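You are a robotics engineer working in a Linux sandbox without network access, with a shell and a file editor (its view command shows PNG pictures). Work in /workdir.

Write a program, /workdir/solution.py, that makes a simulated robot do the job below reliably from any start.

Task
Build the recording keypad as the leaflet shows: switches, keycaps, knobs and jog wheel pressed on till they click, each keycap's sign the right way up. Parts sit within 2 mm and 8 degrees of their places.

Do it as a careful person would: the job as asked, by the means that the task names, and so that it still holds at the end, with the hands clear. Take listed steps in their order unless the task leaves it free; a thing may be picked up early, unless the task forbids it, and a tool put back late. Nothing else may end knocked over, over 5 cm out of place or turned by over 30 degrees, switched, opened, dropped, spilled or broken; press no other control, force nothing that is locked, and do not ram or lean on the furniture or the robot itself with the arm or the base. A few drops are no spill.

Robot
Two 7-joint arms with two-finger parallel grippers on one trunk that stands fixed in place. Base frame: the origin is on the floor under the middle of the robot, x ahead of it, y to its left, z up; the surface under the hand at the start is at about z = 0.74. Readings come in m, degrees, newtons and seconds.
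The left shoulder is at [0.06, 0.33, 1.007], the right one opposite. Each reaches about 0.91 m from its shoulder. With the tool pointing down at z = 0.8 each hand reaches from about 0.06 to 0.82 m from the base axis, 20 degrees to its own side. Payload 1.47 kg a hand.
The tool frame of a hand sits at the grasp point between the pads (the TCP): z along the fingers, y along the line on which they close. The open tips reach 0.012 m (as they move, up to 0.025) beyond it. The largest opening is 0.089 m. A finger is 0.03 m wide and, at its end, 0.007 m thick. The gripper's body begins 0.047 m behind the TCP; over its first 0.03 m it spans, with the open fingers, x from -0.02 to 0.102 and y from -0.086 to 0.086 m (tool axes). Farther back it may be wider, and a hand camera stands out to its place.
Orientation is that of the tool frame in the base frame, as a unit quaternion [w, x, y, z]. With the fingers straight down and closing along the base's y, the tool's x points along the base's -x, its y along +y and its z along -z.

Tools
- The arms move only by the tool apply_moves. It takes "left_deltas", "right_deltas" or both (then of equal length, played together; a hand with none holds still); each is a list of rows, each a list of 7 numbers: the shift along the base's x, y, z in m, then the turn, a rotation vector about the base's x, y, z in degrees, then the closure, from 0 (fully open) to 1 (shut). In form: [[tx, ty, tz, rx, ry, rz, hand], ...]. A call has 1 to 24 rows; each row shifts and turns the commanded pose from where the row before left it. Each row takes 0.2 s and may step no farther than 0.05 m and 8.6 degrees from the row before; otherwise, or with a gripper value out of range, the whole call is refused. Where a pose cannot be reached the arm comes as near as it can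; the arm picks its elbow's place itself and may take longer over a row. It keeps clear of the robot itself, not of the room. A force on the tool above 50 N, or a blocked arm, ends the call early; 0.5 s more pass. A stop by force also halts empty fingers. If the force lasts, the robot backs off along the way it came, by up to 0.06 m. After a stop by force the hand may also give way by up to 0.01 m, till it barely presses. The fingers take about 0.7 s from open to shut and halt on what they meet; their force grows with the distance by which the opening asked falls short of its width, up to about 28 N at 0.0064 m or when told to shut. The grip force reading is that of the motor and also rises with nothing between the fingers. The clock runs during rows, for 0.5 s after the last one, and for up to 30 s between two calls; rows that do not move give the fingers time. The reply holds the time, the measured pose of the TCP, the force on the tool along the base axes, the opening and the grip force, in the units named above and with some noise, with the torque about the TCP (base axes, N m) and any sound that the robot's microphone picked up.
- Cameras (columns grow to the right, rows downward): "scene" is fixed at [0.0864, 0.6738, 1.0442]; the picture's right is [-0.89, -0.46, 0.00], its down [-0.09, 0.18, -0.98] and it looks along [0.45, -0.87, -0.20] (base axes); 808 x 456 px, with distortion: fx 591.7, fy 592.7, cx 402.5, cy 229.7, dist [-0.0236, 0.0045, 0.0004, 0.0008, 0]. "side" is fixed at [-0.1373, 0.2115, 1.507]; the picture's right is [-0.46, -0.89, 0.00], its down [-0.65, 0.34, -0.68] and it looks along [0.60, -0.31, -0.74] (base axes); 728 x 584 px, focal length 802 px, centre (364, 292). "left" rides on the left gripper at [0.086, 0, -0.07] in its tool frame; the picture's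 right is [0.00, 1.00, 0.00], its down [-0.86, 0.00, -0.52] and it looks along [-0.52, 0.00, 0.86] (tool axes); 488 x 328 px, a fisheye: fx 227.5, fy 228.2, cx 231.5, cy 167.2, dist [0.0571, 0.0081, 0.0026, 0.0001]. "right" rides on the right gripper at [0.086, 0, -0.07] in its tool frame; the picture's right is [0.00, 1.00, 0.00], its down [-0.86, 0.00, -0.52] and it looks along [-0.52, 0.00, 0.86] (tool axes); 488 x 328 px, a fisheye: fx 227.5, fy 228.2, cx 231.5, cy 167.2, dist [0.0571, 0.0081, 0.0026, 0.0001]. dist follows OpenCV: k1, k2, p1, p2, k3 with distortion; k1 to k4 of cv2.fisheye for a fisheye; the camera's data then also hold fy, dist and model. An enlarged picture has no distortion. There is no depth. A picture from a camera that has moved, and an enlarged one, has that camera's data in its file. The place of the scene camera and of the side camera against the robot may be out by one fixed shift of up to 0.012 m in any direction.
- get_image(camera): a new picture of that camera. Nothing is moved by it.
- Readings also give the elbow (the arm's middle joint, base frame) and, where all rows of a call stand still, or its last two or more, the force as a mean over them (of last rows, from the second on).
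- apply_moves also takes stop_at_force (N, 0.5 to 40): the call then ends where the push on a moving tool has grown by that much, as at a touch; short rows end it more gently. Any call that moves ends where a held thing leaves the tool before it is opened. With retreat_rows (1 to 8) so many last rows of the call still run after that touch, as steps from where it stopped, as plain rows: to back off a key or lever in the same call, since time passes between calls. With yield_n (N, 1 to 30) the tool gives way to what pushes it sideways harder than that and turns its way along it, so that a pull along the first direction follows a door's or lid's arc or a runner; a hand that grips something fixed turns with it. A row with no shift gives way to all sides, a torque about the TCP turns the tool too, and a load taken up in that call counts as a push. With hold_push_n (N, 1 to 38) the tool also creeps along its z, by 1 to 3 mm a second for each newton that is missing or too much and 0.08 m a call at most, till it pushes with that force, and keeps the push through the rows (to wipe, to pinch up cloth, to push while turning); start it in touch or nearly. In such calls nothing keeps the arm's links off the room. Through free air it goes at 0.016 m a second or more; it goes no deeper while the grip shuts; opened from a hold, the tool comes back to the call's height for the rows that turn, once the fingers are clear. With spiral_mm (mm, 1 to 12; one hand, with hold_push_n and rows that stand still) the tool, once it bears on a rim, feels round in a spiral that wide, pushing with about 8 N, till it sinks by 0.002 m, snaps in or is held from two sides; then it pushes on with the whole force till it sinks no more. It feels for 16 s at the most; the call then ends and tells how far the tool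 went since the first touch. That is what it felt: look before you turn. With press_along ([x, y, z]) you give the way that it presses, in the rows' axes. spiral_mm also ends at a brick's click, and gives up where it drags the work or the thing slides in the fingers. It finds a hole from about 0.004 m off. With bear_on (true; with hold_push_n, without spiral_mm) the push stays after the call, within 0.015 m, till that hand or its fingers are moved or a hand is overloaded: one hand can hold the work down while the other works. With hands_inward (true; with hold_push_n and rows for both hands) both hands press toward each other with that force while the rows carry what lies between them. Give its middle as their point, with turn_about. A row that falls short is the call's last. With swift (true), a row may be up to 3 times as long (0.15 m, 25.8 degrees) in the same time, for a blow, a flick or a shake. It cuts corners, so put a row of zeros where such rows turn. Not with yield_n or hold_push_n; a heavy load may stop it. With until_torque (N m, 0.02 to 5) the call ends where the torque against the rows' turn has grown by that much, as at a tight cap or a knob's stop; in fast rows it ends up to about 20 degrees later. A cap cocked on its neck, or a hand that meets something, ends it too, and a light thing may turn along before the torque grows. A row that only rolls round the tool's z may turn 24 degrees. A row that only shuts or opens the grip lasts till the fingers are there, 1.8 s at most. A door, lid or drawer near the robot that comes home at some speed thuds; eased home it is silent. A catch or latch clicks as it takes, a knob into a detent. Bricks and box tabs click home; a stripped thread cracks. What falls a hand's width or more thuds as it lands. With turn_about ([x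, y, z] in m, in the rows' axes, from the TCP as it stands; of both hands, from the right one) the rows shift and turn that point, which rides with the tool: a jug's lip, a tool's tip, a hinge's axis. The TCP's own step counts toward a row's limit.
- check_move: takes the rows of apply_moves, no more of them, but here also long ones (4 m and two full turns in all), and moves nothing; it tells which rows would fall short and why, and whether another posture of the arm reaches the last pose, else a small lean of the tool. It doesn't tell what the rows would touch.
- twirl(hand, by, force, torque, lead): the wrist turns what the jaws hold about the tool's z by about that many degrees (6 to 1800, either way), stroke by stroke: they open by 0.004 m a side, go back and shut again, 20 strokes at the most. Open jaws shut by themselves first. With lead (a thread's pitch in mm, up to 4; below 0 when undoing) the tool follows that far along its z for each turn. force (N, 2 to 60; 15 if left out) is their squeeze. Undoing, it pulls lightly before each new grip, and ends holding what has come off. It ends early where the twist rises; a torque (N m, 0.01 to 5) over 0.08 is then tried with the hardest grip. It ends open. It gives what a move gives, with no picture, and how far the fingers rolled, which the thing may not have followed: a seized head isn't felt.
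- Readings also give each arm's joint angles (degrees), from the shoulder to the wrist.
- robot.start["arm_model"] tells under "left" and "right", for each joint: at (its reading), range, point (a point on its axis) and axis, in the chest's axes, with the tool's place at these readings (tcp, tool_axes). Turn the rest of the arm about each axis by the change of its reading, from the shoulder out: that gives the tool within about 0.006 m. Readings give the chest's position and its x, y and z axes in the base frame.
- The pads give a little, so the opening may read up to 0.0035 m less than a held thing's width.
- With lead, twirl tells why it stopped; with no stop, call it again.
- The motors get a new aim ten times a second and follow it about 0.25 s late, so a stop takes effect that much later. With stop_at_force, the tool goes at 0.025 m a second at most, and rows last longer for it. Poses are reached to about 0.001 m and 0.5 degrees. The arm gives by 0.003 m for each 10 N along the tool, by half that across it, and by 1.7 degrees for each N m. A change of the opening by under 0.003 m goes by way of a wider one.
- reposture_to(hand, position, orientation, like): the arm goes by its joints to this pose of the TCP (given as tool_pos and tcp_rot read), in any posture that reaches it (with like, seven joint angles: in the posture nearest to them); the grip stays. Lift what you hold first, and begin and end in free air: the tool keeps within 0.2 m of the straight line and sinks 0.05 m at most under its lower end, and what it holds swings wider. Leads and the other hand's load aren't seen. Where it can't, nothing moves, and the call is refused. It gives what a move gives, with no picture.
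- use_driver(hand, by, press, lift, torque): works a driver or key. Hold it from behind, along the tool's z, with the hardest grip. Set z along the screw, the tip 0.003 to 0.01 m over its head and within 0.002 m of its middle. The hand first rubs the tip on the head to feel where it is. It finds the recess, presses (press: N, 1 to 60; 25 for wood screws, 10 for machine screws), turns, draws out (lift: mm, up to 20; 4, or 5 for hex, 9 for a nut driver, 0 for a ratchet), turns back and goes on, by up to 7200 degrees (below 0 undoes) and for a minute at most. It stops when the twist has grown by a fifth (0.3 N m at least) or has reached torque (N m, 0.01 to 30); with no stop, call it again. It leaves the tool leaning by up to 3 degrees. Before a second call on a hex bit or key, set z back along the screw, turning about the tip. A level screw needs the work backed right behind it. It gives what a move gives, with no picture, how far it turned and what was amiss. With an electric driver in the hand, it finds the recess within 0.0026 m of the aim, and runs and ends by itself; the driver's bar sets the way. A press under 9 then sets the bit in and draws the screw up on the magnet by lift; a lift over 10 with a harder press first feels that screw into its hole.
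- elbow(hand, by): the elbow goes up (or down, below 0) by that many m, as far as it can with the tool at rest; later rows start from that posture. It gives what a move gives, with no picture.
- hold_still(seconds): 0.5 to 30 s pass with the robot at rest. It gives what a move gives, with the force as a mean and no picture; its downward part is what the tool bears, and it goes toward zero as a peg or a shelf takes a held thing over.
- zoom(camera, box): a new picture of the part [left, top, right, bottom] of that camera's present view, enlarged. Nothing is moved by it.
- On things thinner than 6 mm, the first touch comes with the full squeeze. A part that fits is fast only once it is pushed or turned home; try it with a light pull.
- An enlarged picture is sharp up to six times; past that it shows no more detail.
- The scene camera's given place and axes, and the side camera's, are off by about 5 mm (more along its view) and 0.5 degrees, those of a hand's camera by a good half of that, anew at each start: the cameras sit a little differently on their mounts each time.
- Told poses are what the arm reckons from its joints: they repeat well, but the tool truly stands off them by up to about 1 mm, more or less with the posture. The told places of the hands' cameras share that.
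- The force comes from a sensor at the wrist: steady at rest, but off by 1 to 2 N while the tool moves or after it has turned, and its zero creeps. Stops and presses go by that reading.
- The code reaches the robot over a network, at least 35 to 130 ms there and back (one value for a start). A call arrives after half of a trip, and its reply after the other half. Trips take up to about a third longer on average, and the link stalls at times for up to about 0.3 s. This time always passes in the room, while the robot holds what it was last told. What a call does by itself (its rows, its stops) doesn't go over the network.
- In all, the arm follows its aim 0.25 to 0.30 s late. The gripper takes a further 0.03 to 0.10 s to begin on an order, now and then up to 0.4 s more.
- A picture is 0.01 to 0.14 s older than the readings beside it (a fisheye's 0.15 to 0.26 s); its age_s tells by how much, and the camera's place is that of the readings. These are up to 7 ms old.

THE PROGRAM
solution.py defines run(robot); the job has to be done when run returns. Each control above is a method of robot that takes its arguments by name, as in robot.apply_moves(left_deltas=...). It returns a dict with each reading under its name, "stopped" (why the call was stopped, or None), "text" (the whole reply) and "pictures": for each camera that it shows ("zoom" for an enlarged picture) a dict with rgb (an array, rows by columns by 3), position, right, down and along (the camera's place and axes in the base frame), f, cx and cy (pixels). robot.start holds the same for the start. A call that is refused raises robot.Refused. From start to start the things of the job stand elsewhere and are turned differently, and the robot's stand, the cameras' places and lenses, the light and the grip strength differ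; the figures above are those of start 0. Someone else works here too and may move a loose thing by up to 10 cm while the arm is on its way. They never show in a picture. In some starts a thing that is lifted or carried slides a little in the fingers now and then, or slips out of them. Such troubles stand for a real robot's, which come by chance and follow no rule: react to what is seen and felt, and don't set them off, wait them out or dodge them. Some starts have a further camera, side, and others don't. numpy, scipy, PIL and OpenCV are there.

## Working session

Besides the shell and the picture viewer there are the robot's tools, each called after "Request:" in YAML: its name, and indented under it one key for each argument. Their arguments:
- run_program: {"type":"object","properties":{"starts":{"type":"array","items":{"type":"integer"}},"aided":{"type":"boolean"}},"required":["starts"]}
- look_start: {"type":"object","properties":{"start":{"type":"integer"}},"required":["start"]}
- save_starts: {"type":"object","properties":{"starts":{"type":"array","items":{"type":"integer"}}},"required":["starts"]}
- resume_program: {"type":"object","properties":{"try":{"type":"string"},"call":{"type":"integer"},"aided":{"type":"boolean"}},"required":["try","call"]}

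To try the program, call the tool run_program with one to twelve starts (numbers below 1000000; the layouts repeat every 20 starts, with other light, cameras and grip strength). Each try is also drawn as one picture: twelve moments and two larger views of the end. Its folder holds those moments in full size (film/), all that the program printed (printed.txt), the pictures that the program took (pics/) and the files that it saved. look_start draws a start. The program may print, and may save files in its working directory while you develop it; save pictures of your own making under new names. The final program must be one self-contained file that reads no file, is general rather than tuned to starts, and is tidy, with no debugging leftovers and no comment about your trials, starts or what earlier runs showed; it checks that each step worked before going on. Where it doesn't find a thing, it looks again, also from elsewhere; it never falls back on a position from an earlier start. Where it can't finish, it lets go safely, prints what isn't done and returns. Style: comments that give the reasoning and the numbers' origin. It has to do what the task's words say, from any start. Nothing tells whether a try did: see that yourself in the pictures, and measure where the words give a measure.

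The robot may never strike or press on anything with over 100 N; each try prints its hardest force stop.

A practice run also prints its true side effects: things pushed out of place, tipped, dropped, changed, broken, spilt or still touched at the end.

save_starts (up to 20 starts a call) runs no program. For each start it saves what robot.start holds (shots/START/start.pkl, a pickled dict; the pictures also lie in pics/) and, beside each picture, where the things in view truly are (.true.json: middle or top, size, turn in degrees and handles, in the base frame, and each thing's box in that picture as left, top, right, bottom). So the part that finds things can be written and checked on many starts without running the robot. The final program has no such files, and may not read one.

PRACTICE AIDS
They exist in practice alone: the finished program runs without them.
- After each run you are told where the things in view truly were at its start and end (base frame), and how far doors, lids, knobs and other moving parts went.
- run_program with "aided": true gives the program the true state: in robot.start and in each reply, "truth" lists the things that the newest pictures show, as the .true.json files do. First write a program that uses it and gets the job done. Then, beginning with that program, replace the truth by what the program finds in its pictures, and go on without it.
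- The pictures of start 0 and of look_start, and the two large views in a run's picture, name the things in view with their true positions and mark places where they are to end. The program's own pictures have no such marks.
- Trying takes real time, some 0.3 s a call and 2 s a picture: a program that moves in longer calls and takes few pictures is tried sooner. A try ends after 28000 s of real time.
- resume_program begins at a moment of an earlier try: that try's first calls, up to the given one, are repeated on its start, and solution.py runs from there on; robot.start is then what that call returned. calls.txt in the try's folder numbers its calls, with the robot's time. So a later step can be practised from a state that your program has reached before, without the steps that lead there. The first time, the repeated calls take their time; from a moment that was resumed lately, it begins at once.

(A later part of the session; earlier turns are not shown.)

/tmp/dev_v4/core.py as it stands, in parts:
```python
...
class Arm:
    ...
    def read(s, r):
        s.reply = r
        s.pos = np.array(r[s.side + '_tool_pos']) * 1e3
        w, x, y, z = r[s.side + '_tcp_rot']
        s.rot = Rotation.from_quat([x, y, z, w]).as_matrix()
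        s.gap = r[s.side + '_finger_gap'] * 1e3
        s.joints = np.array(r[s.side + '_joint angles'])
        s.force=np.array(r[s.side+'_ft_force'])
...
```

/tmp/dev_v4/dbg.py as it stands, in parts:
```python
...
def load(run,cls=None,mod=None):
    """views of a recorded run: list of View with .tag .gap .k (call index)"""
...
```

```bash
cd /workdir; cat dev/p3_arm.py; cat dev/p4_table.py
```

```text
from p1_geometry import *  # DEV

# ---------------------------------------------------------------------------
# The arms
# ---------------------------------------------------------------------------

FULL_GAP = 88.8
PAD_GIVE = 3.5                                  # the opening may read this much less than what it holds
SHOULDER = np.array([60.0, 330.0, 1007.0])      # the left one


def tool_pose(position, yaw, lean=0.0):
    """Fingers down, the camera on the side yaw; lean raises the camera by a turn about the closing axis."""
    return pose(position, turn(0, 0, yaw) @ np.diag([1.0, -1.0, -1.0]) @ turn(0, lean, 0))


def tool_yaw(tool):
    return heading(tool[:3, 1]) + 90


def finger_length(gap):
    """How far the tips reach past the TCP: they swing on 55 mm links, from 12 (open) to 25 mm."""
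    return 12 + np.sqrt(55 ** 2 - (gap / 2 - 8.9) ** 2) - np.sqrt(55 ** 2 - (FULL_GAP / 2 - 8.9) ** 2)


def fingers(gap):
    """The two fingers in the tool frame, drawn a little stout: pads 30 mm wide with a rib behind."""
    tip, shape = finger_length(gap), Shape()
    for side in (-1, 1):
        def slab(width, thickness, z):
            return rectangle(width, thickness, z) + [0, side * (gap + thickness) / 2, 0]
        shape += block('black', slab(31, 6.5, tip + 0.3), slab(31, 9, tip - 38), step=10)
        shape += block('black', slab(17, 12, tip - 7), slab(17, 30, tip - 60), step=10)
    return shape


def hand_points(gap):
    """Points over the hand's outside, in the tool frame, to test for room."""
    tip = finger_length(gap)
    half = np.concatenate([
        grid(np.linspace(-15, 15, 7), [gap / 2, gap / 2 + 6], [tip, tip - 20]),                 # pads
        grid([-8, 8], [gap / 2 + 12], [tip - 8]), grid([-8, 8], [gap / 2 + 16], [tip - 25]),    # ribs
        grid([-13, 13], [gap / 2 + 28], [tip - 45]), grid([-20, 0, 20], [25, 45, gap / 2 + 48], [-47]),
        grid(np.linspace(-20, 107, 9), [8, 25], [-46]), grid([107], [8, 25], [-70, -95]),       # body, camera
        grid([-62], [8, 25], [-85, -110, -135]), grid([-45, 0, 45], [15, 50], [-85, -135, -185, -235])])
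    return np.r_[half, half * [1, -1, 1]]


class Trouble(Exception):
    """A step did not go as planned."""


class Arm:
    def __init__(self, robot, side):
        self.robot, self.side = robot, side
        self.sign = 1 if side == 'left' else -1
        self.shoulder = SHOULDER * [1, self.sign, 1]
        self.closure = 0.0
        self.wood = None                    # the table's colour as this arm's camera renders it
        self.load = None                    # the Part that it holds, placed in the tool frame
        self.parked = self.calibrated = False
        self.clicks = 0                     # heard so far, less the pops of parts that came out again
        self.failures = []                  # poses that it did not reach, and how far round each counts
        self.read(robot.start)
        self.lens = robot.start['pictures'][side]
        self.told_mount = inverse(self.tool) @ pose(np.multiply(self.lens['position'], 1e3),
                                                    self.axes_of(self.lens))
        self.mount = self.told_mount

    @staticmethod
    def axes_of(picture):
        axes = np.transpose([picture['right'], picture['down'], picture['along']])
        return Rotation.from_matrix(axes).as_matrix()

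    def read(self, reply):
        w, x, y, z = reply[self.side + '_tcp_rot']
        self.tool = pose(np.multiply(reply[self.side + '_tool_pos'], 1e3),
                         Rotation.from_quat([x, y, z, w]).as_matrix())
        self.gap = reply[self.side + '_finger_gap'] * 1e3
        self.force = np.array(reply[self.side + '_ft_force'])
        self.joints = np.array(reply[self.side + '_joint angles'])
        sounds = ' '.join(line for line in reply['text'].splitlines() if line.startswith('heard'))
        self.clicks += sounds.count('snap') + sounds.count('click') - sounds.count('pop')
        self.stopped = reply['stopped']
        if self.load and self.gap < self.load.kind.width - PAD_GIVE - 1:
            self.load = None
            raise Trouble('the part has slipped out of the fingers')

    @property
    def position(self):
        return self.tool[:3, 3]

    def twist(self, tool):
        """About what the last joint reads there: the camera's side against the line from the shoulder."""
        return wrap(tool_yaw(tool) - heading(tool[:3, 3] - self.shoulder))

    def within_reach(self, point, least=0, most=690):
        """The point, moved level along the line from the shoulder till it is between least and most from it."""
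        outward = (point - self.shoulder) * [1, 1, 0]
        return point - outward + unit(outward) * np.clip(np.linalg.norm(outward), least, most)

    def effort(self, tool):
        """A small cost for the time it takes to get there, so that needless turns and changes of arm are left out."""
        return 1.5 if self.parked else abs(self.twist(tool) - self.twist(self.tool)) / 200

    def outside(self):
        """Points over the hand and its load, in the tool frame."""
        return np.r_[hand_points(self.gap), self.load.corners[::3] if self.load else np.zeros((0, 3))]

    def failures_at(self, tool):
        return sum(np.linalg.norm(tool[:3, 3] - other[:3, 3]) < radius
                   and abs(wrap(tool_yaw(tool) - tool_yaw(other))) < radius + 10
                   for other, radius in self.failures)

    def command(self, control, **arguments):
        try:
            return control(**arguments)
        except self.robot.Refused as refusal:
            raise Trouble(str(refusal)) from refusal

    def play(self, rows, **options):
        """Run rows of shifts and turns with the present closure; False if they were stopped."""
        rows = [[*(float(v) / 1e3 for v in row[:3]), *map(float, row[3:]), self.closure] for row in rows]
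        for first in range(0, len(rows), 24):
            self.read(self.command(self.robot.apply_moves, **{self.side + '_deltas': rows[first:first + 24]},
                                   **options))
            if self.stopped:
                return False
        return True

    def route(self, targets, step):
        """Poses from here on straight lines through the targets, at most step mm and 8 degrees apart."""
        poses, twist = [self.tool], self.sign * self.joints[6]
        for target in targets:
            here, shift = poses[-1], target[:3, 3] - poses[-1][:3, 3]
            # Of the two ways round, take the one that keeps the last joint off its stops.
            yaw = (self.twist(target) - twist
                   + wrap(heading(target[:3, 3] - self.shoulder) - heading(here[:3, 3] - self.shoulder)))
            direct = wrap(tool_yaw(target) - tool_yaw(here))
            yaw = direct if np.linalg.norm(shift[:2]) < 60 and abs(direct) < 30 else yaw + wrap(direct - yaw)
            twist += yaw - wrap(heading(target[:3, 3] - self.shoulder) - heading(here[:3, 3] - self.shoulder))
            tilt = rotation_vector(here[:3, :3].T @ turn(0, 0, -yaw) @ target[:3, :3])
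            count = int(np.ceil(max(np.linalg.norm(shift) / step, np.hypot(yaw, np.linalg.norm(tilt)) / 8, 1)))
            poses += [pose(here[:3, 3] + share * shift, turn(0, 0, share * yaw) @ here[:3, :3] @ turn(share * tilt))
                      for share in np.arange(1, count + 1) / count]
        return poses

    def move(self, *targets, step=45.0, **options):
        poses = self.route(targets, step)
        rows = np.array([[*(b - a)[:3, 3], *rotation_vector(b[:3, :3] @ a[:3, :3].T)]
                         for a, b in zip(poses, poses[1:])])
        # The wrist sticks at turns of under a degree, and then they only throw the tip aside.
        rows[:, 3:] *= np.linalg.norm(rows[:, 3:], axis=1).sum() > 0.8
        return self.play(rows, **options)

    def go(self, *targets, step=45.0):
        """A move through free air, which has to arrive."""
        if not self.move(*targets, step=step):
            raise Trouble(self.stopped)
        if np.linalg.norm(self.position - targets[-1][:3, 3]) > 4:
            self.failures.append((pose((*targets[-1][:2, 3], 780), targets[-1][:3, :3]), 40))
            raise Trouble('the arm fell short')

    def descend(self, target):
        """Go down to target slowly enough to stop at a touch, which means that something is amiss."""
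        for _ in range(2):          # a stretched arm may lag, and gets a second go
            if not self.move(target, step=5, stop_at_force=4):
                break
            if self.position[2] < target[2, 3] + 1.6:
                return
        self.failures.append((target, 5))
        raise Trouble('the hand met something on its way down')

    def aim(self, point, place, heights):
        """Bring a point in the tool frame over place, on the way down through the heights above it.

        The joints' friction leaves the hand up to 1 mm aside, by the way that it last
        went. So the error is taken out while it sinks, as it will when it presses.
        """
        for height in heights:
            shift = place + height * UP - apply(self.tool, point)
            if height < heights[0] and np.linalg.norm(shift[:2]) < 0.25:
                break
            if not self.play([[*shift * [0.8, 0.8, 1], 0, 0, 0]]):
                raise Trouble(self.stopped)

    def set_gap(self, gap):
        self.closure = float(np.clip(1 - gap / FULL_GAP, 0, 1))

    def grip(self, gap):
        self.set_gap(gap)
        self.play([np.zeros(6)])

    def reposture(self, target):
        """Go to target with the elbow straight up."""
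        x, y, z, w = Rotation.from_matrix(target[:3, :3]).as_quat()
        like = [-self.sign * heading(target[:3, 3] - self.shoulder), 0, 0, 120, 0, 60,
                self.sign * self.twist(target)]
        try:
            self.read(self.robot.reposture_to(hand=self.side, position=(target[:3, 3] / 1e3).tolist(),
                                              orientation=[float(v) for v in (w, x, y, z)],
                                              like=[float(v) for v in like]))
        except self.robot.Refused:
            self.move(target)

    def zoom(self, box):
        reply = self.command(self.robot.zoom, camera=self.side, box=[int(round(b)) for b in box])
        picture = reply['pictures']['zoom']
        # The picture's axes are told more finely than the tool's quaternion.
        return View(picture, pose(self.position, self.axes_of(picture) @ self.told_mount[:3, :3].T), self)

    def look(self, centre, radius):
        """An enlarged picture of the ball of this radius round centre."""
        ball = centre + radius * np.r_[np.eye(3), -np.eye(3)] @ (self.tool @ self.mount)[:3, :3].T
        local = apply(inverse(self.tool @ self.mount), ball)
        angle = np.arctan2(np.hypot(local[:, 0], local[:, 1]), local[:, 2])
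        bent = angle * np.polyval([*self.lens['dist'][::-1], 1], angle ** 2)      # cv2.fisheye's model
        pixels = (unit(local[:, :2]) * bent[:, None] * [self.lens['f'], self.lens['fy']]
                  + [self.lens['cx'], self.lens['cy']])
        size = np.array(self.lens['rgb'].shape[1::-1])
        return self.zoom(np.r_[pixels.min(0).clip(0, size - 40), pixels.max(0).clip(40, size)])
from p2_parts import *  # DEV

# ---------------------------------------------------------------------------
# What is on the table
# ---------------------------------------------------------------------------

CASE_SURE = 0.38        # the case agrees with a picture by 0.47 to 0.9, and in a wrong place by up to 0.35
CELL = 2.5              # maps of the table have cells of this size
MAP_X, MAP_Y = np.arange(150, 950, CELL), np.arange(-700, 700, CELL)
MAP_POINTS = grid(MAP_X, MAP_Y, [0]).reshape(len(MAP_X), len(MAP_Y), 3)


def cells(points):
    """Row and column in a map for each point."""
    index = np.round((np.asarray(points)[..., :2] - [MAP_X[0], MAP_Y[0]]) / CELL).astype(int)
    return index[..., 0].clip(0, len(MAP_X) - 1), index[..., 1].clip(0, len(MAP_Y) - 1)


def footprint(points, margin=0.0):
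    """The cells inside the points' outline, or within margin of it."""
    mask = np.zeros(MAP_POINTS.shape[:2], np.uint8)
    hull = cv2.convexHull(np.transpose(cells(points)[::-1]).astype(np.int32))
    cv2.fillConvexPoly(mask, hull, 1)
    return cv2.polylines(mask, [hull], True, 1, 1 + round(2 * margin / CELL)).astype(bool)


def colour_maps(views, colour, z):
    """For each view a map of the colour at height z, masked where the view does not reach."""
    maps = np.ma.masked_all((len(views), *MAP_POINTS.shape[:2]), np.float32)
    for layer, view in zip(maps, views):
        rows, columns = cells(view.on_level(grid([0, view.size[0]], [0, view.size[1]]), z))
        window = np.s_[rows.min():rows.max() + 1, columns.min():columns.max() + 1]
        pixels = view.project(MAP_POINTS[window] + z * UP)
        layer[window] = np.ma.array(likeness(view, pixels, colour), mask=~view.holds(pixels))
    return maps


def wide_patches(mask):
    """A mask for each connected patch of over 40 square cm, which is half the tray."""
    patches, _ = ndimage.label(mask)
    return [patches == number + 1 for number in np.flatnonzero(np.bincount(patches.ravel())[1:] * CELL ** 2 > 4000)]


def near(point, places, distance):
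    return any(np.linalg.norm((point - place)[:2]) < distance for place in places)


def peaks(values, apart, least):
    """The map's local maxima, apart mm from each other, highest first."""
    top = (values == ndimage.maximum_filter(values, 2 * int(apart / CELL) + 1)) & (values > least)
    return MAP_POINTS[top][np.argsort(-values[top])]


def best_views(views, point):
    """For each place of the camera, the nearest first, a view that shows all round the point."""
    chosen = []
    for view in sorted(views, key=lambda view: np.linalg.norm(view.project(point) - view.size / 2)):
        if (view.holds(view.project(point), 12 * view.pixels_per_mm(point))
                and all(np.linalg.norm(view.eye - other.eye) > 20 for other in chosen)):
            chosen.append(view)
    return sorted(chosen, key=lambda view: np.linalg.norm(view.eye - point))


class Part:
    def __init__(self, kind, frame, score=1.0):
        self.kind, self.frame, self.score = kind, frame, score
        self.propped = False                # whether it leans on something, in no pose that it could rest in

    @property
    def middle(self):
        return apply(self.frame, self.kind.middle)

    @property
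    def upright(self):
        return tilt_of(self.frame) < UPRIGHT

    @property
    def corners(self):
        return apply(self.frame, self.kind.body.corners)


class Table:
    """What is believed to stand where: the case, the loose parts, and the height of all the rest."""

    def __init__(self):
        self.steps = leaflet_steps()
        self.slots = sum(self.steps, [])
        self.case, self.parts = None, []
        self.doubted = []                   # (kind, place) where a close look showed no such part
        self.wood = np.zeros(MAP_POINTS.shape[:2], bool)
        self.tray = self.bare = self.clutter = None                     # further maps

    def case_shape(self):
        return sum((slot.kind.shape.at(slot.frame) if slot.filled else slot.bare for slot in self.slots), CASE_BODY)

    def seated(self):
        return [Part(slot.kind, self.case @ slot.frame) for slot in self.slots if slot.filled]

    def has_room(self, part):
        """False if its core would reach into a seated part, which must never be taken for a loose one."""
        core = part.middle + 0.6 * (part.corners - part.middle)
        return not any(other.kind.body.at(other.frame).encloses(core) for other in self.seated())

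    def off_case(self, point):
        """How far the point lies outside the case's outline; below 0 inside."""
        return (abs(apply(inverse(self.case), point)[:2]) - [98, 70]).max()

    def unaccounted(self):
        """How many parts are neither seated nor known to lie somewhere."""
        return sum(not slot.filled for slot in self.slots) - sum(part.score > LIKELY for part in self.parts)

    def fit_case(self, view, frame, radius, cover=Shape()):
        """(agreement, frame) of the case in one view, sought within radius mm of frame."""
        shape, guesses = self.case_shape(), [frame]
        if radius > 2:
            # The camera may sit some mm off, which changes the size; and the search may lock on one key aside.
            heights = [raised(frame, z) for z in (0, -5, 5)]
            for _, frame in slide_into_place(view, shape, heights, radius, 1.2, cover)[:1]:
                frame = view.fit(shape, frame, np.array([3, 3, 3, 0, 0, 2]), 3.0, cover)
                guesses = [frame @ pose((x, 0, 0)) for x in (0, -KEY_PITCH, KEY_PITCH)]
        frames = [view.fit(shape, guess, np.array([2, 2, 2, 0.05, 0.05, 1]), 1.5, cover) for guess in guesses]
        return max(((view.agreement(shape.at(frame), cover), frame) for frame in frames), key=lambda fit: fit[0])

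    def find_case(self, views, cover=Shape()):
        """Look for a grey rectangle with something else round it, and try the case there both ways."""
        grey = colour_maps(views, 'grey', PLATE).mean(0)
        grey = (grey - 0.3).filled(0).astype(np.float32)
        offsets = grid(*[np.arange(-56, 57) * CELL] * 2, [0])
        guesses = []
        for yaw in range(0, 180, 4):
            outside = (abs(offsets @ turn(0, 0, yaw))[:, :2] - [98, 70]).max(1).reshape(113, 113)
            inner, outer = (-20 < outside) & (outside < 0), (0 < outside) & (outside < 15)
            scores = cv2.filter2D(grey, -1, inner / inner.sum() - outer / outer.sum())
            guesses += [(scores[cells(point)], *point[:2], yaw) for point in peaks(scores, 50, 0.1)[:3]]
        fits, tried = [(0.0, None)], []
        for _, x, y, yaw in sorted(guesses, reverse=True):
            if len(tried) < 4 and all(np.hypot(x - a, y - b) > 30 or abs(wrap(yaw - c, 180)) > 10 for a, b, c in tried):
                tried.append((x, y, yaw))
                for frame in level_pose(x, y, PLATE, yaw), level_pose(x, y, PLATE, yaw + 180):
                    fits += [self.fit_case(view, frame, 12, cover)
                             for view in best_views(views, apply(frame, [-35, -10, 0]))[:2]]
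        score, frame = max(fits, key=lambda fit: fit[0])
        if score > CASE_SURE:
            self.case = level_pose(*frame[:2, 3], PLATE, heading(frame[:3, 0]))
        return score > CASE_SURE

    def floors(self, point):
        """The heights that a part near this point may rest on."""
        off_case, on_tray = self.off_case(point), self.tray[cells(circle(12, 0, 8, point))]
        return ([TRAY_POCKET, TRAY_TOP] * bool(on_tray.any()) + [PLATE] * bool(off_case < 5)
                + [TABLE] * bool(off_case > -10 and not on_tray.all()))

    def doubts(self, kind, point):
        return sum(other is kind and near(point, [place], 15) for other, place in self.doubted)

    def map_ground(self, views):
        """Where the bare table is, and where the blue tray. Out of view, the table stays as it was."""
        wood = (colour_maps(views, 'wood', TABLE).max(0) > 0.5).filled(self.wood)
        self.wood = np.any(wide_patches(ndimage.binary_opening(wood, iterations=2)), axis=0)
        self.tray = np.zeros_like(wood)
        for patch in wide_patches(colour_maps(views, 'blue', TRAY_TOP).mean(0).filled(0) > 0.4):
            self.tray |= footprint(MAP_POINTS[patch])

    def likely_places(self, kind, views):
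        """The small patches of the kind's colour that lie on the wood, the tray or the case."""
        on_case = footprint(CASE_BODY.at(self.case).corners, 3)
        low, high = (colour_maps(views, kind.colour, z).mean(0).filled(0) for z in (TABLE + 12, PLATE + 8))
        colour = np.where(on_case, high, low)
        for part in self.seated():
            if part.kind is kind:
                colour[footprint(part.corners, 2.5)] = 0
        colour = ndimage.uniform_filter(colour, int(0.8 * kind.width / CELL) | 1)
        around = np.sort([np.roll(colour, np.round(step[:2] / CELL).astype(int), (0, 1))
                          for step in circle(2.3 * kind.width, 0, 8)], axis=0)
        # Of eight places round it, one may have the same colour; among the keys, five may.
        standing_out = colour - np.where(on_case, around[-6], around[-2])
        ground = self.wood | self.tray | on_case
        return [point + UP * (PLATE + 8 if on_case[cells(point)] else TABLE + 12)
                for point in peaks(standing_out, 12, 0.1)
                if ground[cells(circle(kind.width + 22, 0, 32, point))].mean() > 0.45]

    def find_parts(self, views):
        missing = [slot.kind for slot in self.slots if not slot.filled]
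        places = [(kind, point) for kind in dict.fromkeys(missing) for point in self.likely_places(kind, views)]
        # Most parts stand upright; the slower search for fallen ones is for what is missing then.
        found = [part for kind, point in places for part in self.try_kind(kind, point, views, kind.tilts[:1])]
        sure = self.best_set([part for part in found if part.score > SURE], missing)
        for kind, point in places:
            if (sum(part.kind is kind for part in sure) < missing.count(kind)
                    and not near(point, [part.middle for part in sure], 10)):
                found += self.try_kind(kind, point, views, kind.tilts[1:])
        # A part that these views do not show may still be where it was.
        found += [Part(part.kind, part.frame, 0.4 * part.score) for part in self.parts if part.score > SURE]
        self.parts = self.best_set([part for part in found if self.has_room(part)], missing)

    @staticmethod
    def best_set(found, missing):
        """The surest finds that do not overlap, and no more of a kind than are missing."""
        parts = []
        for part in sorted(found, key=lambda part: -part.score):
            if (sum(other.kind is part.kind for other in parts) < missing.count(part.kind)
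                    and not any(near(part.middle, [other.middle], 0.45 * (part.kind.width + other.kind.width))
                                for other in parts)):
                parts.append(part)
        return parts

    def try_kind(self, kind, point, views, tilts):
        """A list of the one part near point, or of none.

        Tall things and the leaflet's drawings can pass for a part from one
        place, but from a second they show up somewhere else.
        """
        views = best_views(views, point)[:2]
        best = 0.0, None
        for view in views:
            score, frame = locate(view, kind, point, tilts, self.floors(point), 8)
            for other in views:
                if other is not view and score > FAINT:
                    shifted = other.fit(kind.shape, frame, np.array([1.5, 1.5, 0, 0, 0, 0]), 2.0)
                    score = 0.6 * score + 0.4 * merit(other, kind, shifted, Shape())
            best = max(best, (score, frame), key=lambda result: result[0])
            if score > LIKELY:
                break
        return [Part(kind, best[1], best[0] * 0.6 ** self.doubts(kind, point))] if best[0] > FAINT else []

    def map_clutter(self):
        """Heights of all that is neither part nor case, judged from where no view saw bare wood."""
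        wood = self.wood
        self.bare = wood | footprint(CASE_BODY.at(self.case).corners, 5)
        for part in self.parts:
            if part.score > LIKELY:
                self.bare |= footprint(part.corners, 5)
        # The leaflets stand in a line where the wood ends. They lean back at 60 degrees, up to 260 mm.
        columns = np.flatnonzero(wood.any(0))[12:-12]       # the table's sides may be a little askew
        foot = np.interp(MAP_Y, MAP_Y[columns], (wood * MAP_POINTS[..., 0]).max(0)[columns])
        behind = MAP_POINTS[..., 0] - ndimage.minimum_filter(foot, 5)
        leaflets = (behind > 0) * np.minimum(5 + 1.85 * behind, 260)
        taken = ~self.bare & ~self.tray & footprint(MAP_POINTS[wood]) & (behind < 0)
        # The holes are filled because the microphone's stem has the colour of wood.
        taken = ndimage.binary_fill_holes(ndimage.binary_closing(ndimage.binary_opening(taken), iterations=4))
        things, count = ndimage.label(taken)
        radius = ndimage.maximum(ndimage.distance_transform_edt(taken) * CELL, things, np.arange(count + 1))
        # Any other thing counts as twice as tall as it is wide.
        self.clutter = np.max([leaflets, np.minimum(4 * radius, 200)[things] * taken,
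                               (TRAY_TOP - TABLE) * self.tray], axis=0)

    def heights(self, without=None, case=True):
        """A map of how high things reach."""
        heights = TABLE + self.clutter
        things = [part.corners for part in self.parts if part is not without]
        for corners in things + [corners for _, corners, _ in self.case_shape().at(self.case).blocks if case]:
            covered = footprint(corners)
            heights[covered] = heights[covered].clip(corners[:, 2].max())
        return heights
```

```bash
cd /workdir; cat dev/p5_plan.py; cat dev/runner.py; cat dev/stress.py; cat /tmp/ed.py
```

```text
from p3_arm import *  # DEV
from p4_table import *  # DEV

# ---------------------------------------------------------------------------
# Choosing how to move a part
# ---------------------------------------------------------------------------

SLACK = 7                       # the jaws open this much wider than the part that they go for
WRIST = 270                     # from the TCP back to the wrist's axis
LEAN_LOW, LEAN_HIGH = -34, 62   # beyond these the camera or the wrist would touch the table
EASY = 5                        # a plan that costs more is weighed against moving the part first


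def opening_for(part):
    return part.kind.diagonal + 4 if part.propped else part.kind.width + SLACK


def lean_of(tool):
    return np.degrees(np.arctan2(tool[2, 0], -tool[2, 2]))


class Plan:
    """An arm takes the part at the tool pose pick and brings it to the frame goal.

    held is the part's frame in the tool frame; seating tells if goal is its slot.
    """

    def __init__(self, cost, arm=None, pick=None, held=None, goal=None, seating=False):
        self.cost, self.arm, self.pick = cost, arm, pick
        self.held, self.goal, self.seating = held, goal, seating

    def __lt__(self, other):
        return self.cost < other.cost


class Planner:
    """Weighs the ways to bring one part to its slot, or a move nearer to it."""

    def __init__(self, table, arms, part, slot=None):
        self.table, self.arms, self.kind, self.slot = table, arms, part.kind, slot
        self.propped, self.hand = part.propped, hand_points(opening_for(part))
        self.around = self.with_margins(table.heights(without=part))
        self.beside_case = self.with_margins(table.heights(without=part, case=False))
        self.spots = self.free_spots(part)
        self.known_strains, self.known_holds = {}, {}

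    @staticmethod
    def with_margins(heights):
        """The map as it is, and with everything on it 2.5 and 5 mm wider all round."""
        return np.array([ndimage.maximum_filter(heights, size) for size in (1, 3, 5)])

    def free_spots(self, part):
        """Where the part is, and the middles of the widest bare patches that both arms reach."""
        room = ndimage.distance_transform_edt(self.table.bare & (self.around[0] < TABLE + 1)) * CELL
        x, y = MAP_POINTS[..., 0], MAP_POINTS[..., 1]
        from_far_shoulder = np.hypot(x - SHOULDER[0], abs(y) + SHOULDER[1])
        spots = [part.middle] * bool(part.corners[:, 2].min() < TABLE + 2 and not part.propped)
        for limit in 680, 800:
            handy = (300 < x) & (x < 600) & (from_far_shoulder < limit)
            spots += list(peaks(room * handy, 25, 0.5 * self.kind.width + 22)[:5])
        return spots

    def strain(self, arm, tool, heights):
        """What speaks against a pose: the end of the reach, the wrist's stops, things in the way."""
        key = arm.side, tool.round(1).tobytes(), heights is self.around
        if key not in self.known_strains:
            reach, wrist = np.linalg.norm((apply(tool, [[0, 0, 0], [0, 0, -WRIST]]) - arm.shoulder)[:, :2], axis=1)
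            twist = abs(arm.twist(tool))
            # The wrist works from 235 to 720 mm from the shoulder, and the last joint to 175 degrees.
            # A tool that leans far passes a singularity unless it leans sideways.
            excess = [(wrist - 675) / 10, (270 - wrist) / 12, (twist - 130) / 8]
            if abs(lean_of(tool)) > 18:
                excess += [(reach - 620) / 20, (380 - reach) / 20, (twist - 100) / 5, (55 - twist) / 8]
            points = apply(tool, self.hand)
            rows, columns = cells(points)
            hits = np.sum(heights[:, rows, columns] > np.maximum(points[:, 2], TABLE + 1), axis=1)
            self.known_strains[key] = (np.sum(np.clip(excess, 0, None) ** 2) + 25 * arm.failures_at(tool)
                                       + ((hits > 0) + 0.1 * hits) @ [25, 5, 1])
        return self.known_strains[key]

    def cheapest(self, frame, holds, goals, seating=False, then=None):
        """The best Plan over the arms, holds and goals; then(goal) is the cost still to come."""
        best = Plan(np.inf)
        to_come = [then(goal) if then else 0 for goal in goals]
        for arm, held in itertools.product(self.arms, holds):
            tool = inverse(held)
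            pick = frame @ tool
            aside, _, depth = apply(held, self.kind.middle)
            flat_on_pads = np.linalg.norm(held[1, :2], np.inf if self.kind.period else 2)
            insecure = (abs(aside) / 20 + max(0, depth - finger_length(self.kind.width) + 2) / 5
                        + 30 * (1 - flat_on_pads))
            start = self.strain(arm, pick, self.around) + arm.effort(pick) + insecure
            for goal, later in zip(goals, to_come):
                put = goal @ tool
                # Keys stand 25 mm apart in their rows, so the fingers only fit between the rows.
                cramped = seating and self.kind.period and abs(put[:3, 1] @ self.table.case[:3, 1]) < 0.9
                if start + later < best.cost and not cramped:
                    cost = (start + later + self.strain(arm, put, self.beside_case if seating else self.around)
                            + abs(arm.twist(put) - arm.twist(pick)) / 200
                            + np.linalg.norm((put - pick)[:2, 3]) / 1000)
                    best = min(best, Plan(cost, arm, pick, held, goal, seating))
        return best

    def hold_step(self, frame):
        """The turn from one way of holding the part to the next. On its side, only two faces stand upright."""
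        if self.propped:
            return 20
        return 180 if UPRIGHT < tilt_of(frame) < 180 - UPRIGHT else 90 if self.kind.period else 30

    def top_holds(self, frame, offsets=(0,), rises=(0,)):
        """The ways to hold the part from straight above: so many mm from the pads' middle, and less deep."""
        kind, middle = self.kind, apply(frame, self.kind.middle)
        floor = lowest(frame, kind.body.corners)
        tips = floor + kind.hold if tilt_of(frame) < UPRIGHT else max(floor + 2, middle[2] - 5)
        tcp = (*middle[:2], tips + finger_length(kind.width))
        return [pose((offset, 0, rise)) @ inverse(tool_pose(tcp, heading(frame[:3, 1]) + 90 + yaw)) @ frame
                for yaw, offset, rise in grid(range(0, 360, self.hold_step(frame)), offsets, rises)
                if tips + rise < max(middle[2] + 1.5, tips + 1)]

    def leaning_hold(self, tilt, swing, yaw, lean):
        """The deepest hold at this lean that keeps the pads' corners off the floor at both ends."""
        kind, key = self.kind, (tilt, swing, yaw, lean)
        if key not in self.known_holds:
            ends = [kind.resting((0, 0), 0, 0, angle) for angle in (tilt, tilt - swing)]
            rotation = tool_pose((0, 0, 0), yaw, lean)[:3, :3].T @ ends[0][:3, :3]
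            corners = grid([-15, 15], [0], [finger_length(kind.width)])
            fall = 0 if kind is SWITCH else 2       # only a switch topples if it is let fall a little
            for depth, aside in grid(np.arange(-4, 12, 0.5), sorted(np.arange(-10, 10.1, 0.5), key=abs)):
                held = pose((aside, 0, corners[0, 2] + depth), rotation) @ pose(-kind.middle)
                before, after = (lowest(end @ inverse(held), corners) for end in ends)
                if min(before, after + fall) > 0.7:
                    break
            self.known_holds[key] = held
        return self.known_holds[key]

    def righting(self, frame, spots):
        """Turn a fallen part toward upright: take it leaning one way, put it down leaning the other."""
        tilt = round(tilt_of(frame))
        next_rest = min(rest for rest in self.kind.tilts if rest > tilt - 102 and rest != 41)
        swing = min(tilt - next_rest, LEAN_HIGH - LEAN_LOW)
        low = max(LEAN_LOW, -swing / 2)
        holds = [self.leaning_hold(tilt, swing, 0, low), self.leaning_hold(tilt, swing, 180, low + swing)]
        goals = [self.kind.resting(spot, TABLE, yaw, tilt - swing)
                 for spot in spots for yaw in range(0, 360, 20)]
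        # Upside down, it can be turned over toward any side.
        return min(self.cheapest(frame @ spin, holds, goals) for spin in spins(90 if tilt > 180 - UPRIGHT else 360))

    def direct(self, frame, spots):
        if tilt_of(frame) > UPRIGHT:
            return self.righting(frame, spots)
        # The pads are 30 mm wide, so they keep 3 mm farther from a keycap that is already on.
        x, y = self.slot.frame[:2, 3]
        aside = sum(3 * np.sign(other.frame[0, 3] - x) for other in self.table.slots
                    if other.filled and other.kind.sign and near(other.frame[:3, 3], [(x, y, 0)], 30))
        holds = [held @ pose((aside, 0, 0)) for held in self.top_holds(frame)]
        goals = [self.table.case @ self.slot.frame @ spin for spin in spins(self.kind.period or 30)]
        return self.cheapest(frame, holds, goals, seating=True)

    def placings(self, frame, step):
        """The part, tilted as in frame, on each free spot and turned there in steps of so many degrees."""
        x, y, _ = apply(frame, self.kind.middle)
        centred = pose((-x, -y, TABLE - lowest(frame, self.kind.body.corners))) @ frame
        return [pose((*spot[:2], 0)) @ spin @ centred for spot in self.spots for spin in spins(step)]

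    def best(self, frame):
        """Straight on if that is easy; else it may be better to put the part elsewhere first."""
        # Held off the pads' middle or by its top, a part can be taken from beside a wall or a key.
        holds, tilt = self.top_holds(frame, offsets=(0, -6, 6, -11, 11), rises=(0, 2, 4, 6)), tilt_of(frame)
        if self.propped:
            # Wedged askew in a hole, it would take the tray or the case along. So its first
            # move is only up by the hole's depth, and toward upright by up to 30 degrees.
            eased = self.kind.retilted(frame, max(0, tilt - 30) if tilt < 45 else tilt)
            return self.cheapest(frame, holds, [raised(eased, SWITCH.stroke)])
        plan = self.direct(frame, self.spots)
        if plan.cost < EASY:
            return plan
        # Leaning by 15 degrees, the hand reaches 70 mm farther.
        holds += [self.leaning_hold(round(tilt), 0, yaw, 15) for yaw in range(0, 360, self.hold_step(frame))]
        goals = self.placings(frame, 45 if self.kind.period or tilt > UPRIGHT else 90)
        return min(plan, self.cheapest(frame, holds, goals, then=lambda goal: (
            3 + self.direct(goal, [apply(goal, self.kind.middle)]).cost)))
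import sys,time,traceback,shutil,os
sys.path.insert(0,'/workdir/dev')
import numpy as np
import p6_job as J
from rec import *
np.set_printoptions(suppress=True,precision=2,linewidth=300)
def run(robot,body=None):
    robot=Rec(robot); f=open('notes.txt','w')
    def note(*a):
        t=[c['reply']['time_s'] for c in robot.log[-6:] if 'time_s' in c['reply']]
        f.write(f"{len(robot.log)} t{t[-1] if t else 0:.0f} "+' '.join(str(x) for x in a).replace('np.float64','').replace('array','')[:1500]+'\n'); f.flush()
    J.note=note
    try: (body or J.run)(robot)
    except Exception: traceback.print_exc()
    finally: robot.save(); print('real',round(time.time()-robot.t0))
"""practice only: opens the fingers on purpose to exercise the recovery code"""
import sys; sys.path.insert(0,'/workdir/dev')
import runner, p6_job as J
from p6_job import *
class Stress(J.Job):
    rng=None
    def seat(s,arm,slot,goal):
        T=s.table
        if s.rng is None:
            s.rng=np.random.default_rng(int(abs(T.case[0,3]*977+arm.position[1]*31)*10)); r=s.rng
            s.todo=set(r.choice(8,3,replace=False))|set(8+r.choice(8,3,replace=False))|{16+int(r.integers(3))}|({19} if r.random()<.5 else {16+int(r.integers(3))})
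        i=T.slots.index(slot); r=s.rng
        if i not in s.todo: return super().seat(arm,slot,goal)
        s.todo.discard(i); mode=r.choice(['way','way','slot','slot','case','lean'])
        end=raised(goal@inverse(arm.load.frame),slot.kind.stroke+16); here=arm.tool.copy(); way=unit((end-here)[:3,3]*[1,1,0]); v=0
        if mode=='slot': tgt=pose([*r.normal(0,3,2),0])@end
        elif mode=='case': tgt=pose([*r.normal(0,20,2),0])@end; v=r.uniform(0,15)
        else:
            f=r.uniform(0.05,0.6); p=here[:3,3]*(1-f)+end[:3,3]*f; p[2]=here[2,3]; v=r.uniform(5,25)
            tgt=tool_pose(p,tool_yaw(here),0)
            if mode=='lean': tgt=tool_pose(arm.within_reach(p,400,600),heading(p-arm.shoulder)+80*np.sign(arm.twist(here)),r.choice([-30,45,58])); v=0
        s.travel(arm,tgt); J.note('DROP',slot.kind.name,mode,arm.position.round(),round(v))
        arm.load=None; arm.set_gap(arm.gap+6); arm.play([[*(way*v),0,0,0]]*3); arm.closure=0.95
        raise Trouble('dropped on purpose')
def body(robot):
    J.Job=Stress; J.run(robot)
def run(robot): runner.run(robot,body)
def edit(name, *pairs):
    p='/workdir/dev/'+name; s=open(p).read()
    for a,b in pairs:
        if isinstance(a,tuple):
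            i=s.index(a[0]); j=s.index(a[1],i) if a[1] else len(s); s=s[:i]+b+s[j:]
        else:
            assert s.count(a)==1,(name,a,s.count(a)); s=s.replace(a,b)
    open(p,'w').write(s)
```

```bash
cd /workdir; ls runs | tail -20; ls runs/015_start10 runs/015_start10/film; ls -t view | head -40; cat /tmp/v.py /tmp/pm.py /tmp/l.py dev/summ.py
```

```text
013_start7
013_start9
014_start19
014_start36
015_start10
015_start11
015_start12
015_start13
015_start14
015_start16
015_start18
015_start22
015_start28
015_start36
016_start41
016_start43
016_start44
016_start45
016_start47
016_start49
runs/015_start10:
calls.txt
film
film.png
log.pkl
notes.txt
pics
printed.txt
solution.py

runs/015_start10/film:
00_0s.png
01_29s.png
02_56s.png
03_102s.png
04_134s.png
05_174s.png
06_224s.png
07_281s.png
08_349s.png
09_409s.png
10_512s.png
11_608s.png
v.png
w7.png
a.png
c.png
b.png
import sys; sys.path.insert(0,'/workdir/dev')
from dbg import *
ims=[];lab=[]
for a in sys.argv[1:]:
    if '_' in a: d=pickle.load(open(f'/workdir/runs/{a}/log.pkl','rb')); run=a; continue
    ims.append(cv2.resize(np.ascontiguousarray(d['log'][int(a)-1]['reply']['pictures']['zoom']['rgb'][...,::-1]),(360,360),interpolation=cv2.INTER_AREA)); lab.append(run+' '+a)
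mont(ims,'/workdir/view/v.png',min(4,len(ims)),1,lab)
"""pm.py RUN n n ... : montage of pics"""
import sys,json,cv2,numpy as np
run=sys.argv[1]; ims=[]
for n in sys.argv[2:]:
    im=cv2.imread(f'/workdir/runs/{run}/pics/{int(n):03d}_zoom.png'); d=json.load(open(f'/workdir/runs/{run}/pics/{int(n):03d}_zoom.json'))
    s=330/max(im.shape[:2]); im=cv2.resize(im,None,fx=s,fy=s,interpolation=cv2.INTER_AREA)
    t=np.zeros((330,330,3),np.uint8); t[:im.shape[0],:im.shape[1]]=im[:330,:330]
    cv2.putText(t,f"{n} {[round(v*1000) for v in d['position']]}",(3,14),0,0.45,(0,255,255),1); ims.append(t)
while len(ims)%5: ims.append(np.zeros((330,330,3),np.uint8))
cv2.imwrite('/workdir/view/v.png',np.vstack([np.hstack(ims[i:i+5]) for i in range(0,len(ims),5)]))
import pickle,sys,numpy as np
sys.path.insert(0,'/workdir/dev')
from rec import extra
np.set_printoptions(suppress=True,precision=2,linewidth=250)
d=pickle.load(open(f'/workdir/runs/{sys.argv[1]}/log.pkl','rb'))
for rng in sys.argv[2:]:
    a,b=(map(int,rng.split('-')) if '-' in rng else (int(rng),)*2)
    for k in range(a,min(b,len(d['log']))+1):
        c=d['log'][k-1]; r=c['reply']; A=c['args']
        if c['name']=='zoom': print(k,'zoom',A['camera'],A['box']); continue
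        s=A.get('hand') or ('left' if 'left_deltas' in A else 'right')
        rows=np.array(A.get(s+'_deltas',[[0]*7]))
        print(k,c['name'][:5],s,len(rows),(rows[:,:3].sum(0)*1e3).round(1),rows[:,3:6].sum(0).round(1),round(rows[-1,6],2),{x:A[x] for x in A if 'deltas' not in x and x not in('hand','like','orientation')},'t',r['time_s'],'pos',np.array(r[s+'_tool_pos'])*1e3,'F',r[s+'_ft_force'],'gap',round(r[s+'_finger_gap']*1e3,1),'J',np.round(r[s+'_joint angles']).astype(int),[x[:110] for x in extra(r['text'])])
"""short digest of runs' notes"""
import sys,re,glob,numpy as np
for run in sys.argv[1:]:
  for d in sorted(glob.glob(f'/workdir/runs/{run}*')):
    L=open(d+'/notes.txt').read().splitlines(); print('==',d.split('/')[-1],L[-1].split()[1])
    def vals(key,i): return [float(re.findall(r'-?\d+\.\d+',l.split(key)[1])[i]) for l in L if key in l]
    print('  min inspect %.2f hold %.2f case %.2f home %.2f'%tuple(min(vals(k,0) or [9]) for k in (' inspect ',' hold ',' case ',' home ')) if not any('TROUBLE the case' in l for l in L) else '')
    first=True
    for l in L:
        w=l.split(); k=w[2]; f=[float(x) for x in re.findall(r'-?\d+\.\d*',l)]
        if k=='survey':
            P=re.findall(r'([a-z ]+):(\d\.\d+)@(\S+)',l); print('  ',w[0],'survey',len(P),[f'{a.strip()}:{b}@{c}' for a,b,c in P if float(b)<.42 or '/T' in c]); continue
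        if (k in('TROUBLE','examine','rescue','note') or ' move ' in l or 'press False' in l or 'more' in l or (k=='plan' and f[0]>5) or (k=='inspect' and f[0]<.5) or (k=='case' and f[0]<.5) or (k=='home' and f[0]<.45)
            or (k=='hold' and (f[0]<.42 or max(map(abs,f[1:4]))>2.5 or max(map(abs,f[4:7]))>3)) or (k=='mount' and (f[-1]>.8 or w[4]!='4'))): print('  ',re.sub(r'\s+',' ',l)[:150])
```

View /workdir/start0/pics/000_side.png

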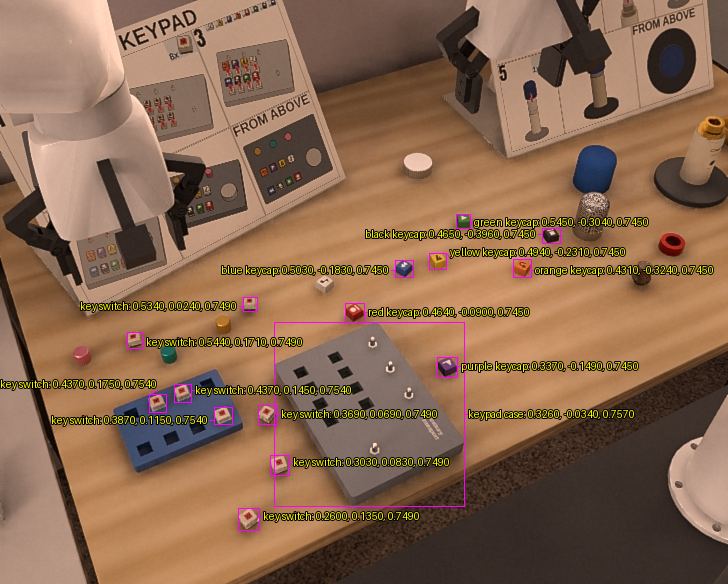

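```bash
cd /workdir; cat > /tmp/costs.py <<'E'
import glob,re
for d in sorted(glob.glob('/workdir/runs/01[356]_*')):
    try: L=open(d+'/notes.txt').read().splitlines()
    except: continue
    out=[]
    for i,l in enumerate(L):
        w=l.split()
        if len(w)>4 and w[2]=='plan' and float(w[4])>12:
            nxt=[]
            for m in L[i+1:i+8]:
                k=m.split()[2]
                if k in('inspect','survey','plan'): break
                nxt.append(k if k!='TROUBLE' else 'T:'+m.split('TROUBLE')[1][5:18])
            out.append(f"{float(w[4]):.0f}{'+' if ('down' in nxt or 'press' in nxt or 'DROP' in nxt) else '-'}")
    if out: print(d[-11:],' '.join(out))
E
python3 /tmp/costs.py; cat /tmp/heard.py; timeout 200 python3 - <<'E'
import pickle
d=pickle.load(open('/workdir/runs/016_start44/log.pkl','rb'))
for k,c in enumerate(d['log'],1):
    t=c['reply'].get('text','')
    for l in t.splitlines():
        if l.startswith('heard') and 'snap' not in l: print(k,l[:100])
E
grep -n "black" runs/016_start44/notes.txt | grep -v survey | head -20
```

```text
013_start12 25- 13-
013_start14 39+ 96+ 65+
013_start17 52+
013_start18 41+ 12+ 41+ 43+ 43+ 12+ 43+ 12+
/013_start6 39+ 42+ 43+ 57+ 45+ 41+ 42+ 44+ 46+
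015_start11 14+
015_start16 14+
015_start36 24+
016_start41 64- 67- 61- 64- 69- 63- 55- 66- 67- 65- 66- 66- 68- 69- 67- 66- 74- 70- 72- 70- 69- 70- 71-
016_start44 14- 80- 25+ 125- 82- 83- 135- 83- 140- 84-
016_start45 15- 15- 44- 45- 46- 38+ 48- 64- 54- 61- 61- 61- 67- 67- 67- 69- 69- 69- 76- 76- 77- 80- 80- 80- 82- 88- 84- 85- 89-
016_start49 41+ 37+ 100- 138- 86-
import pickle,sys,glob,re
for p in sorted(glob.glob('/workdir/runs/01[23]*/log.pkl')):
    d=pickle.load(open(p,'rb'))
    out=[]
    for k,c in enumerate(d['log'],1):
        t=c['reply'].get('text','')
        for l in t.splitlines():
            if (l.startswith('heard') and 'snap' not in l) or 'left the tool' in l: out.append((k,l[:60]))
    print(p.split('/')[-2],out,flush=True)
721 heard: pop
205:659 t1406 inspect black keycap 0.84 (([301.7, -37.2, 745.5]), -29, 0) 
208:664 t1419 DROP black keycap case [570. 176. 817.] 11
212:690 t1461 inspect black keycap 0.51 (([602.5, 173.2, 770.9]), 43, 92) 
217:717 t1534 inspect black keycap 0.51 (([602.4, 173.5, 771.6]), -47, 95) propped
223:730 t1583 inspect black keycap 0.1 (([349.3, 184.7, 747.8]), 48, 100) propped
225:732 t1614 inspect black keycap 0.05 (([348.4, 196. , 745.5]), -164, 180) 
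226:732 t1614 TROUBLE the black keycap is not where it was seen
229:757 t1685 inspect black keycap 0.38 (([580. ,  44.7, 787.7]), 34, 119) propped
231:759 t1719 inspect black keycap 0.52 (([568.5,  53.6, 746.4]), -59, 93) propped
236:786 t1800 inspect black keycap 0.52 (([601.2, 172.7, 770.9]), 28, 91) 
241:813 t1884 inspect black keycap 0.43 (([594.3, 192.7, 792.6]), 18, 85) propped
243:815 t1915 inspect black keycap 0.43 (([601. , 172.6, 789.3]), -67, 88) propped
244:815 t1915 TROUBLE the black keycap is not where it was seen
247:840 t1984 inspect black keycap 0.32 (([573.3,  44.5, 789. ]), -63, 90) propped
249:842 t2018 inspect black keycap 0.39 (([549.9,  44.8, 756.1]), -66, 86) propped
250:842 t2018 TROUBLE the black keycap is not where it was seen
253:867 t2090 inspect black keycap 0.56 (([601.5, 172.8, 770.9]), 33, 92) 
258:896 t2173 inspect black keycap 0.34 (([ 499.1, -293.6,  749. ]), 80, 90) 
260:898 t2202 inspect black keycap 0.37 (([ 513.5, -313.8,  749. ]), -16, 90) 
261:898 t2202 TROUBLE the black keycap is not where it was seen
```

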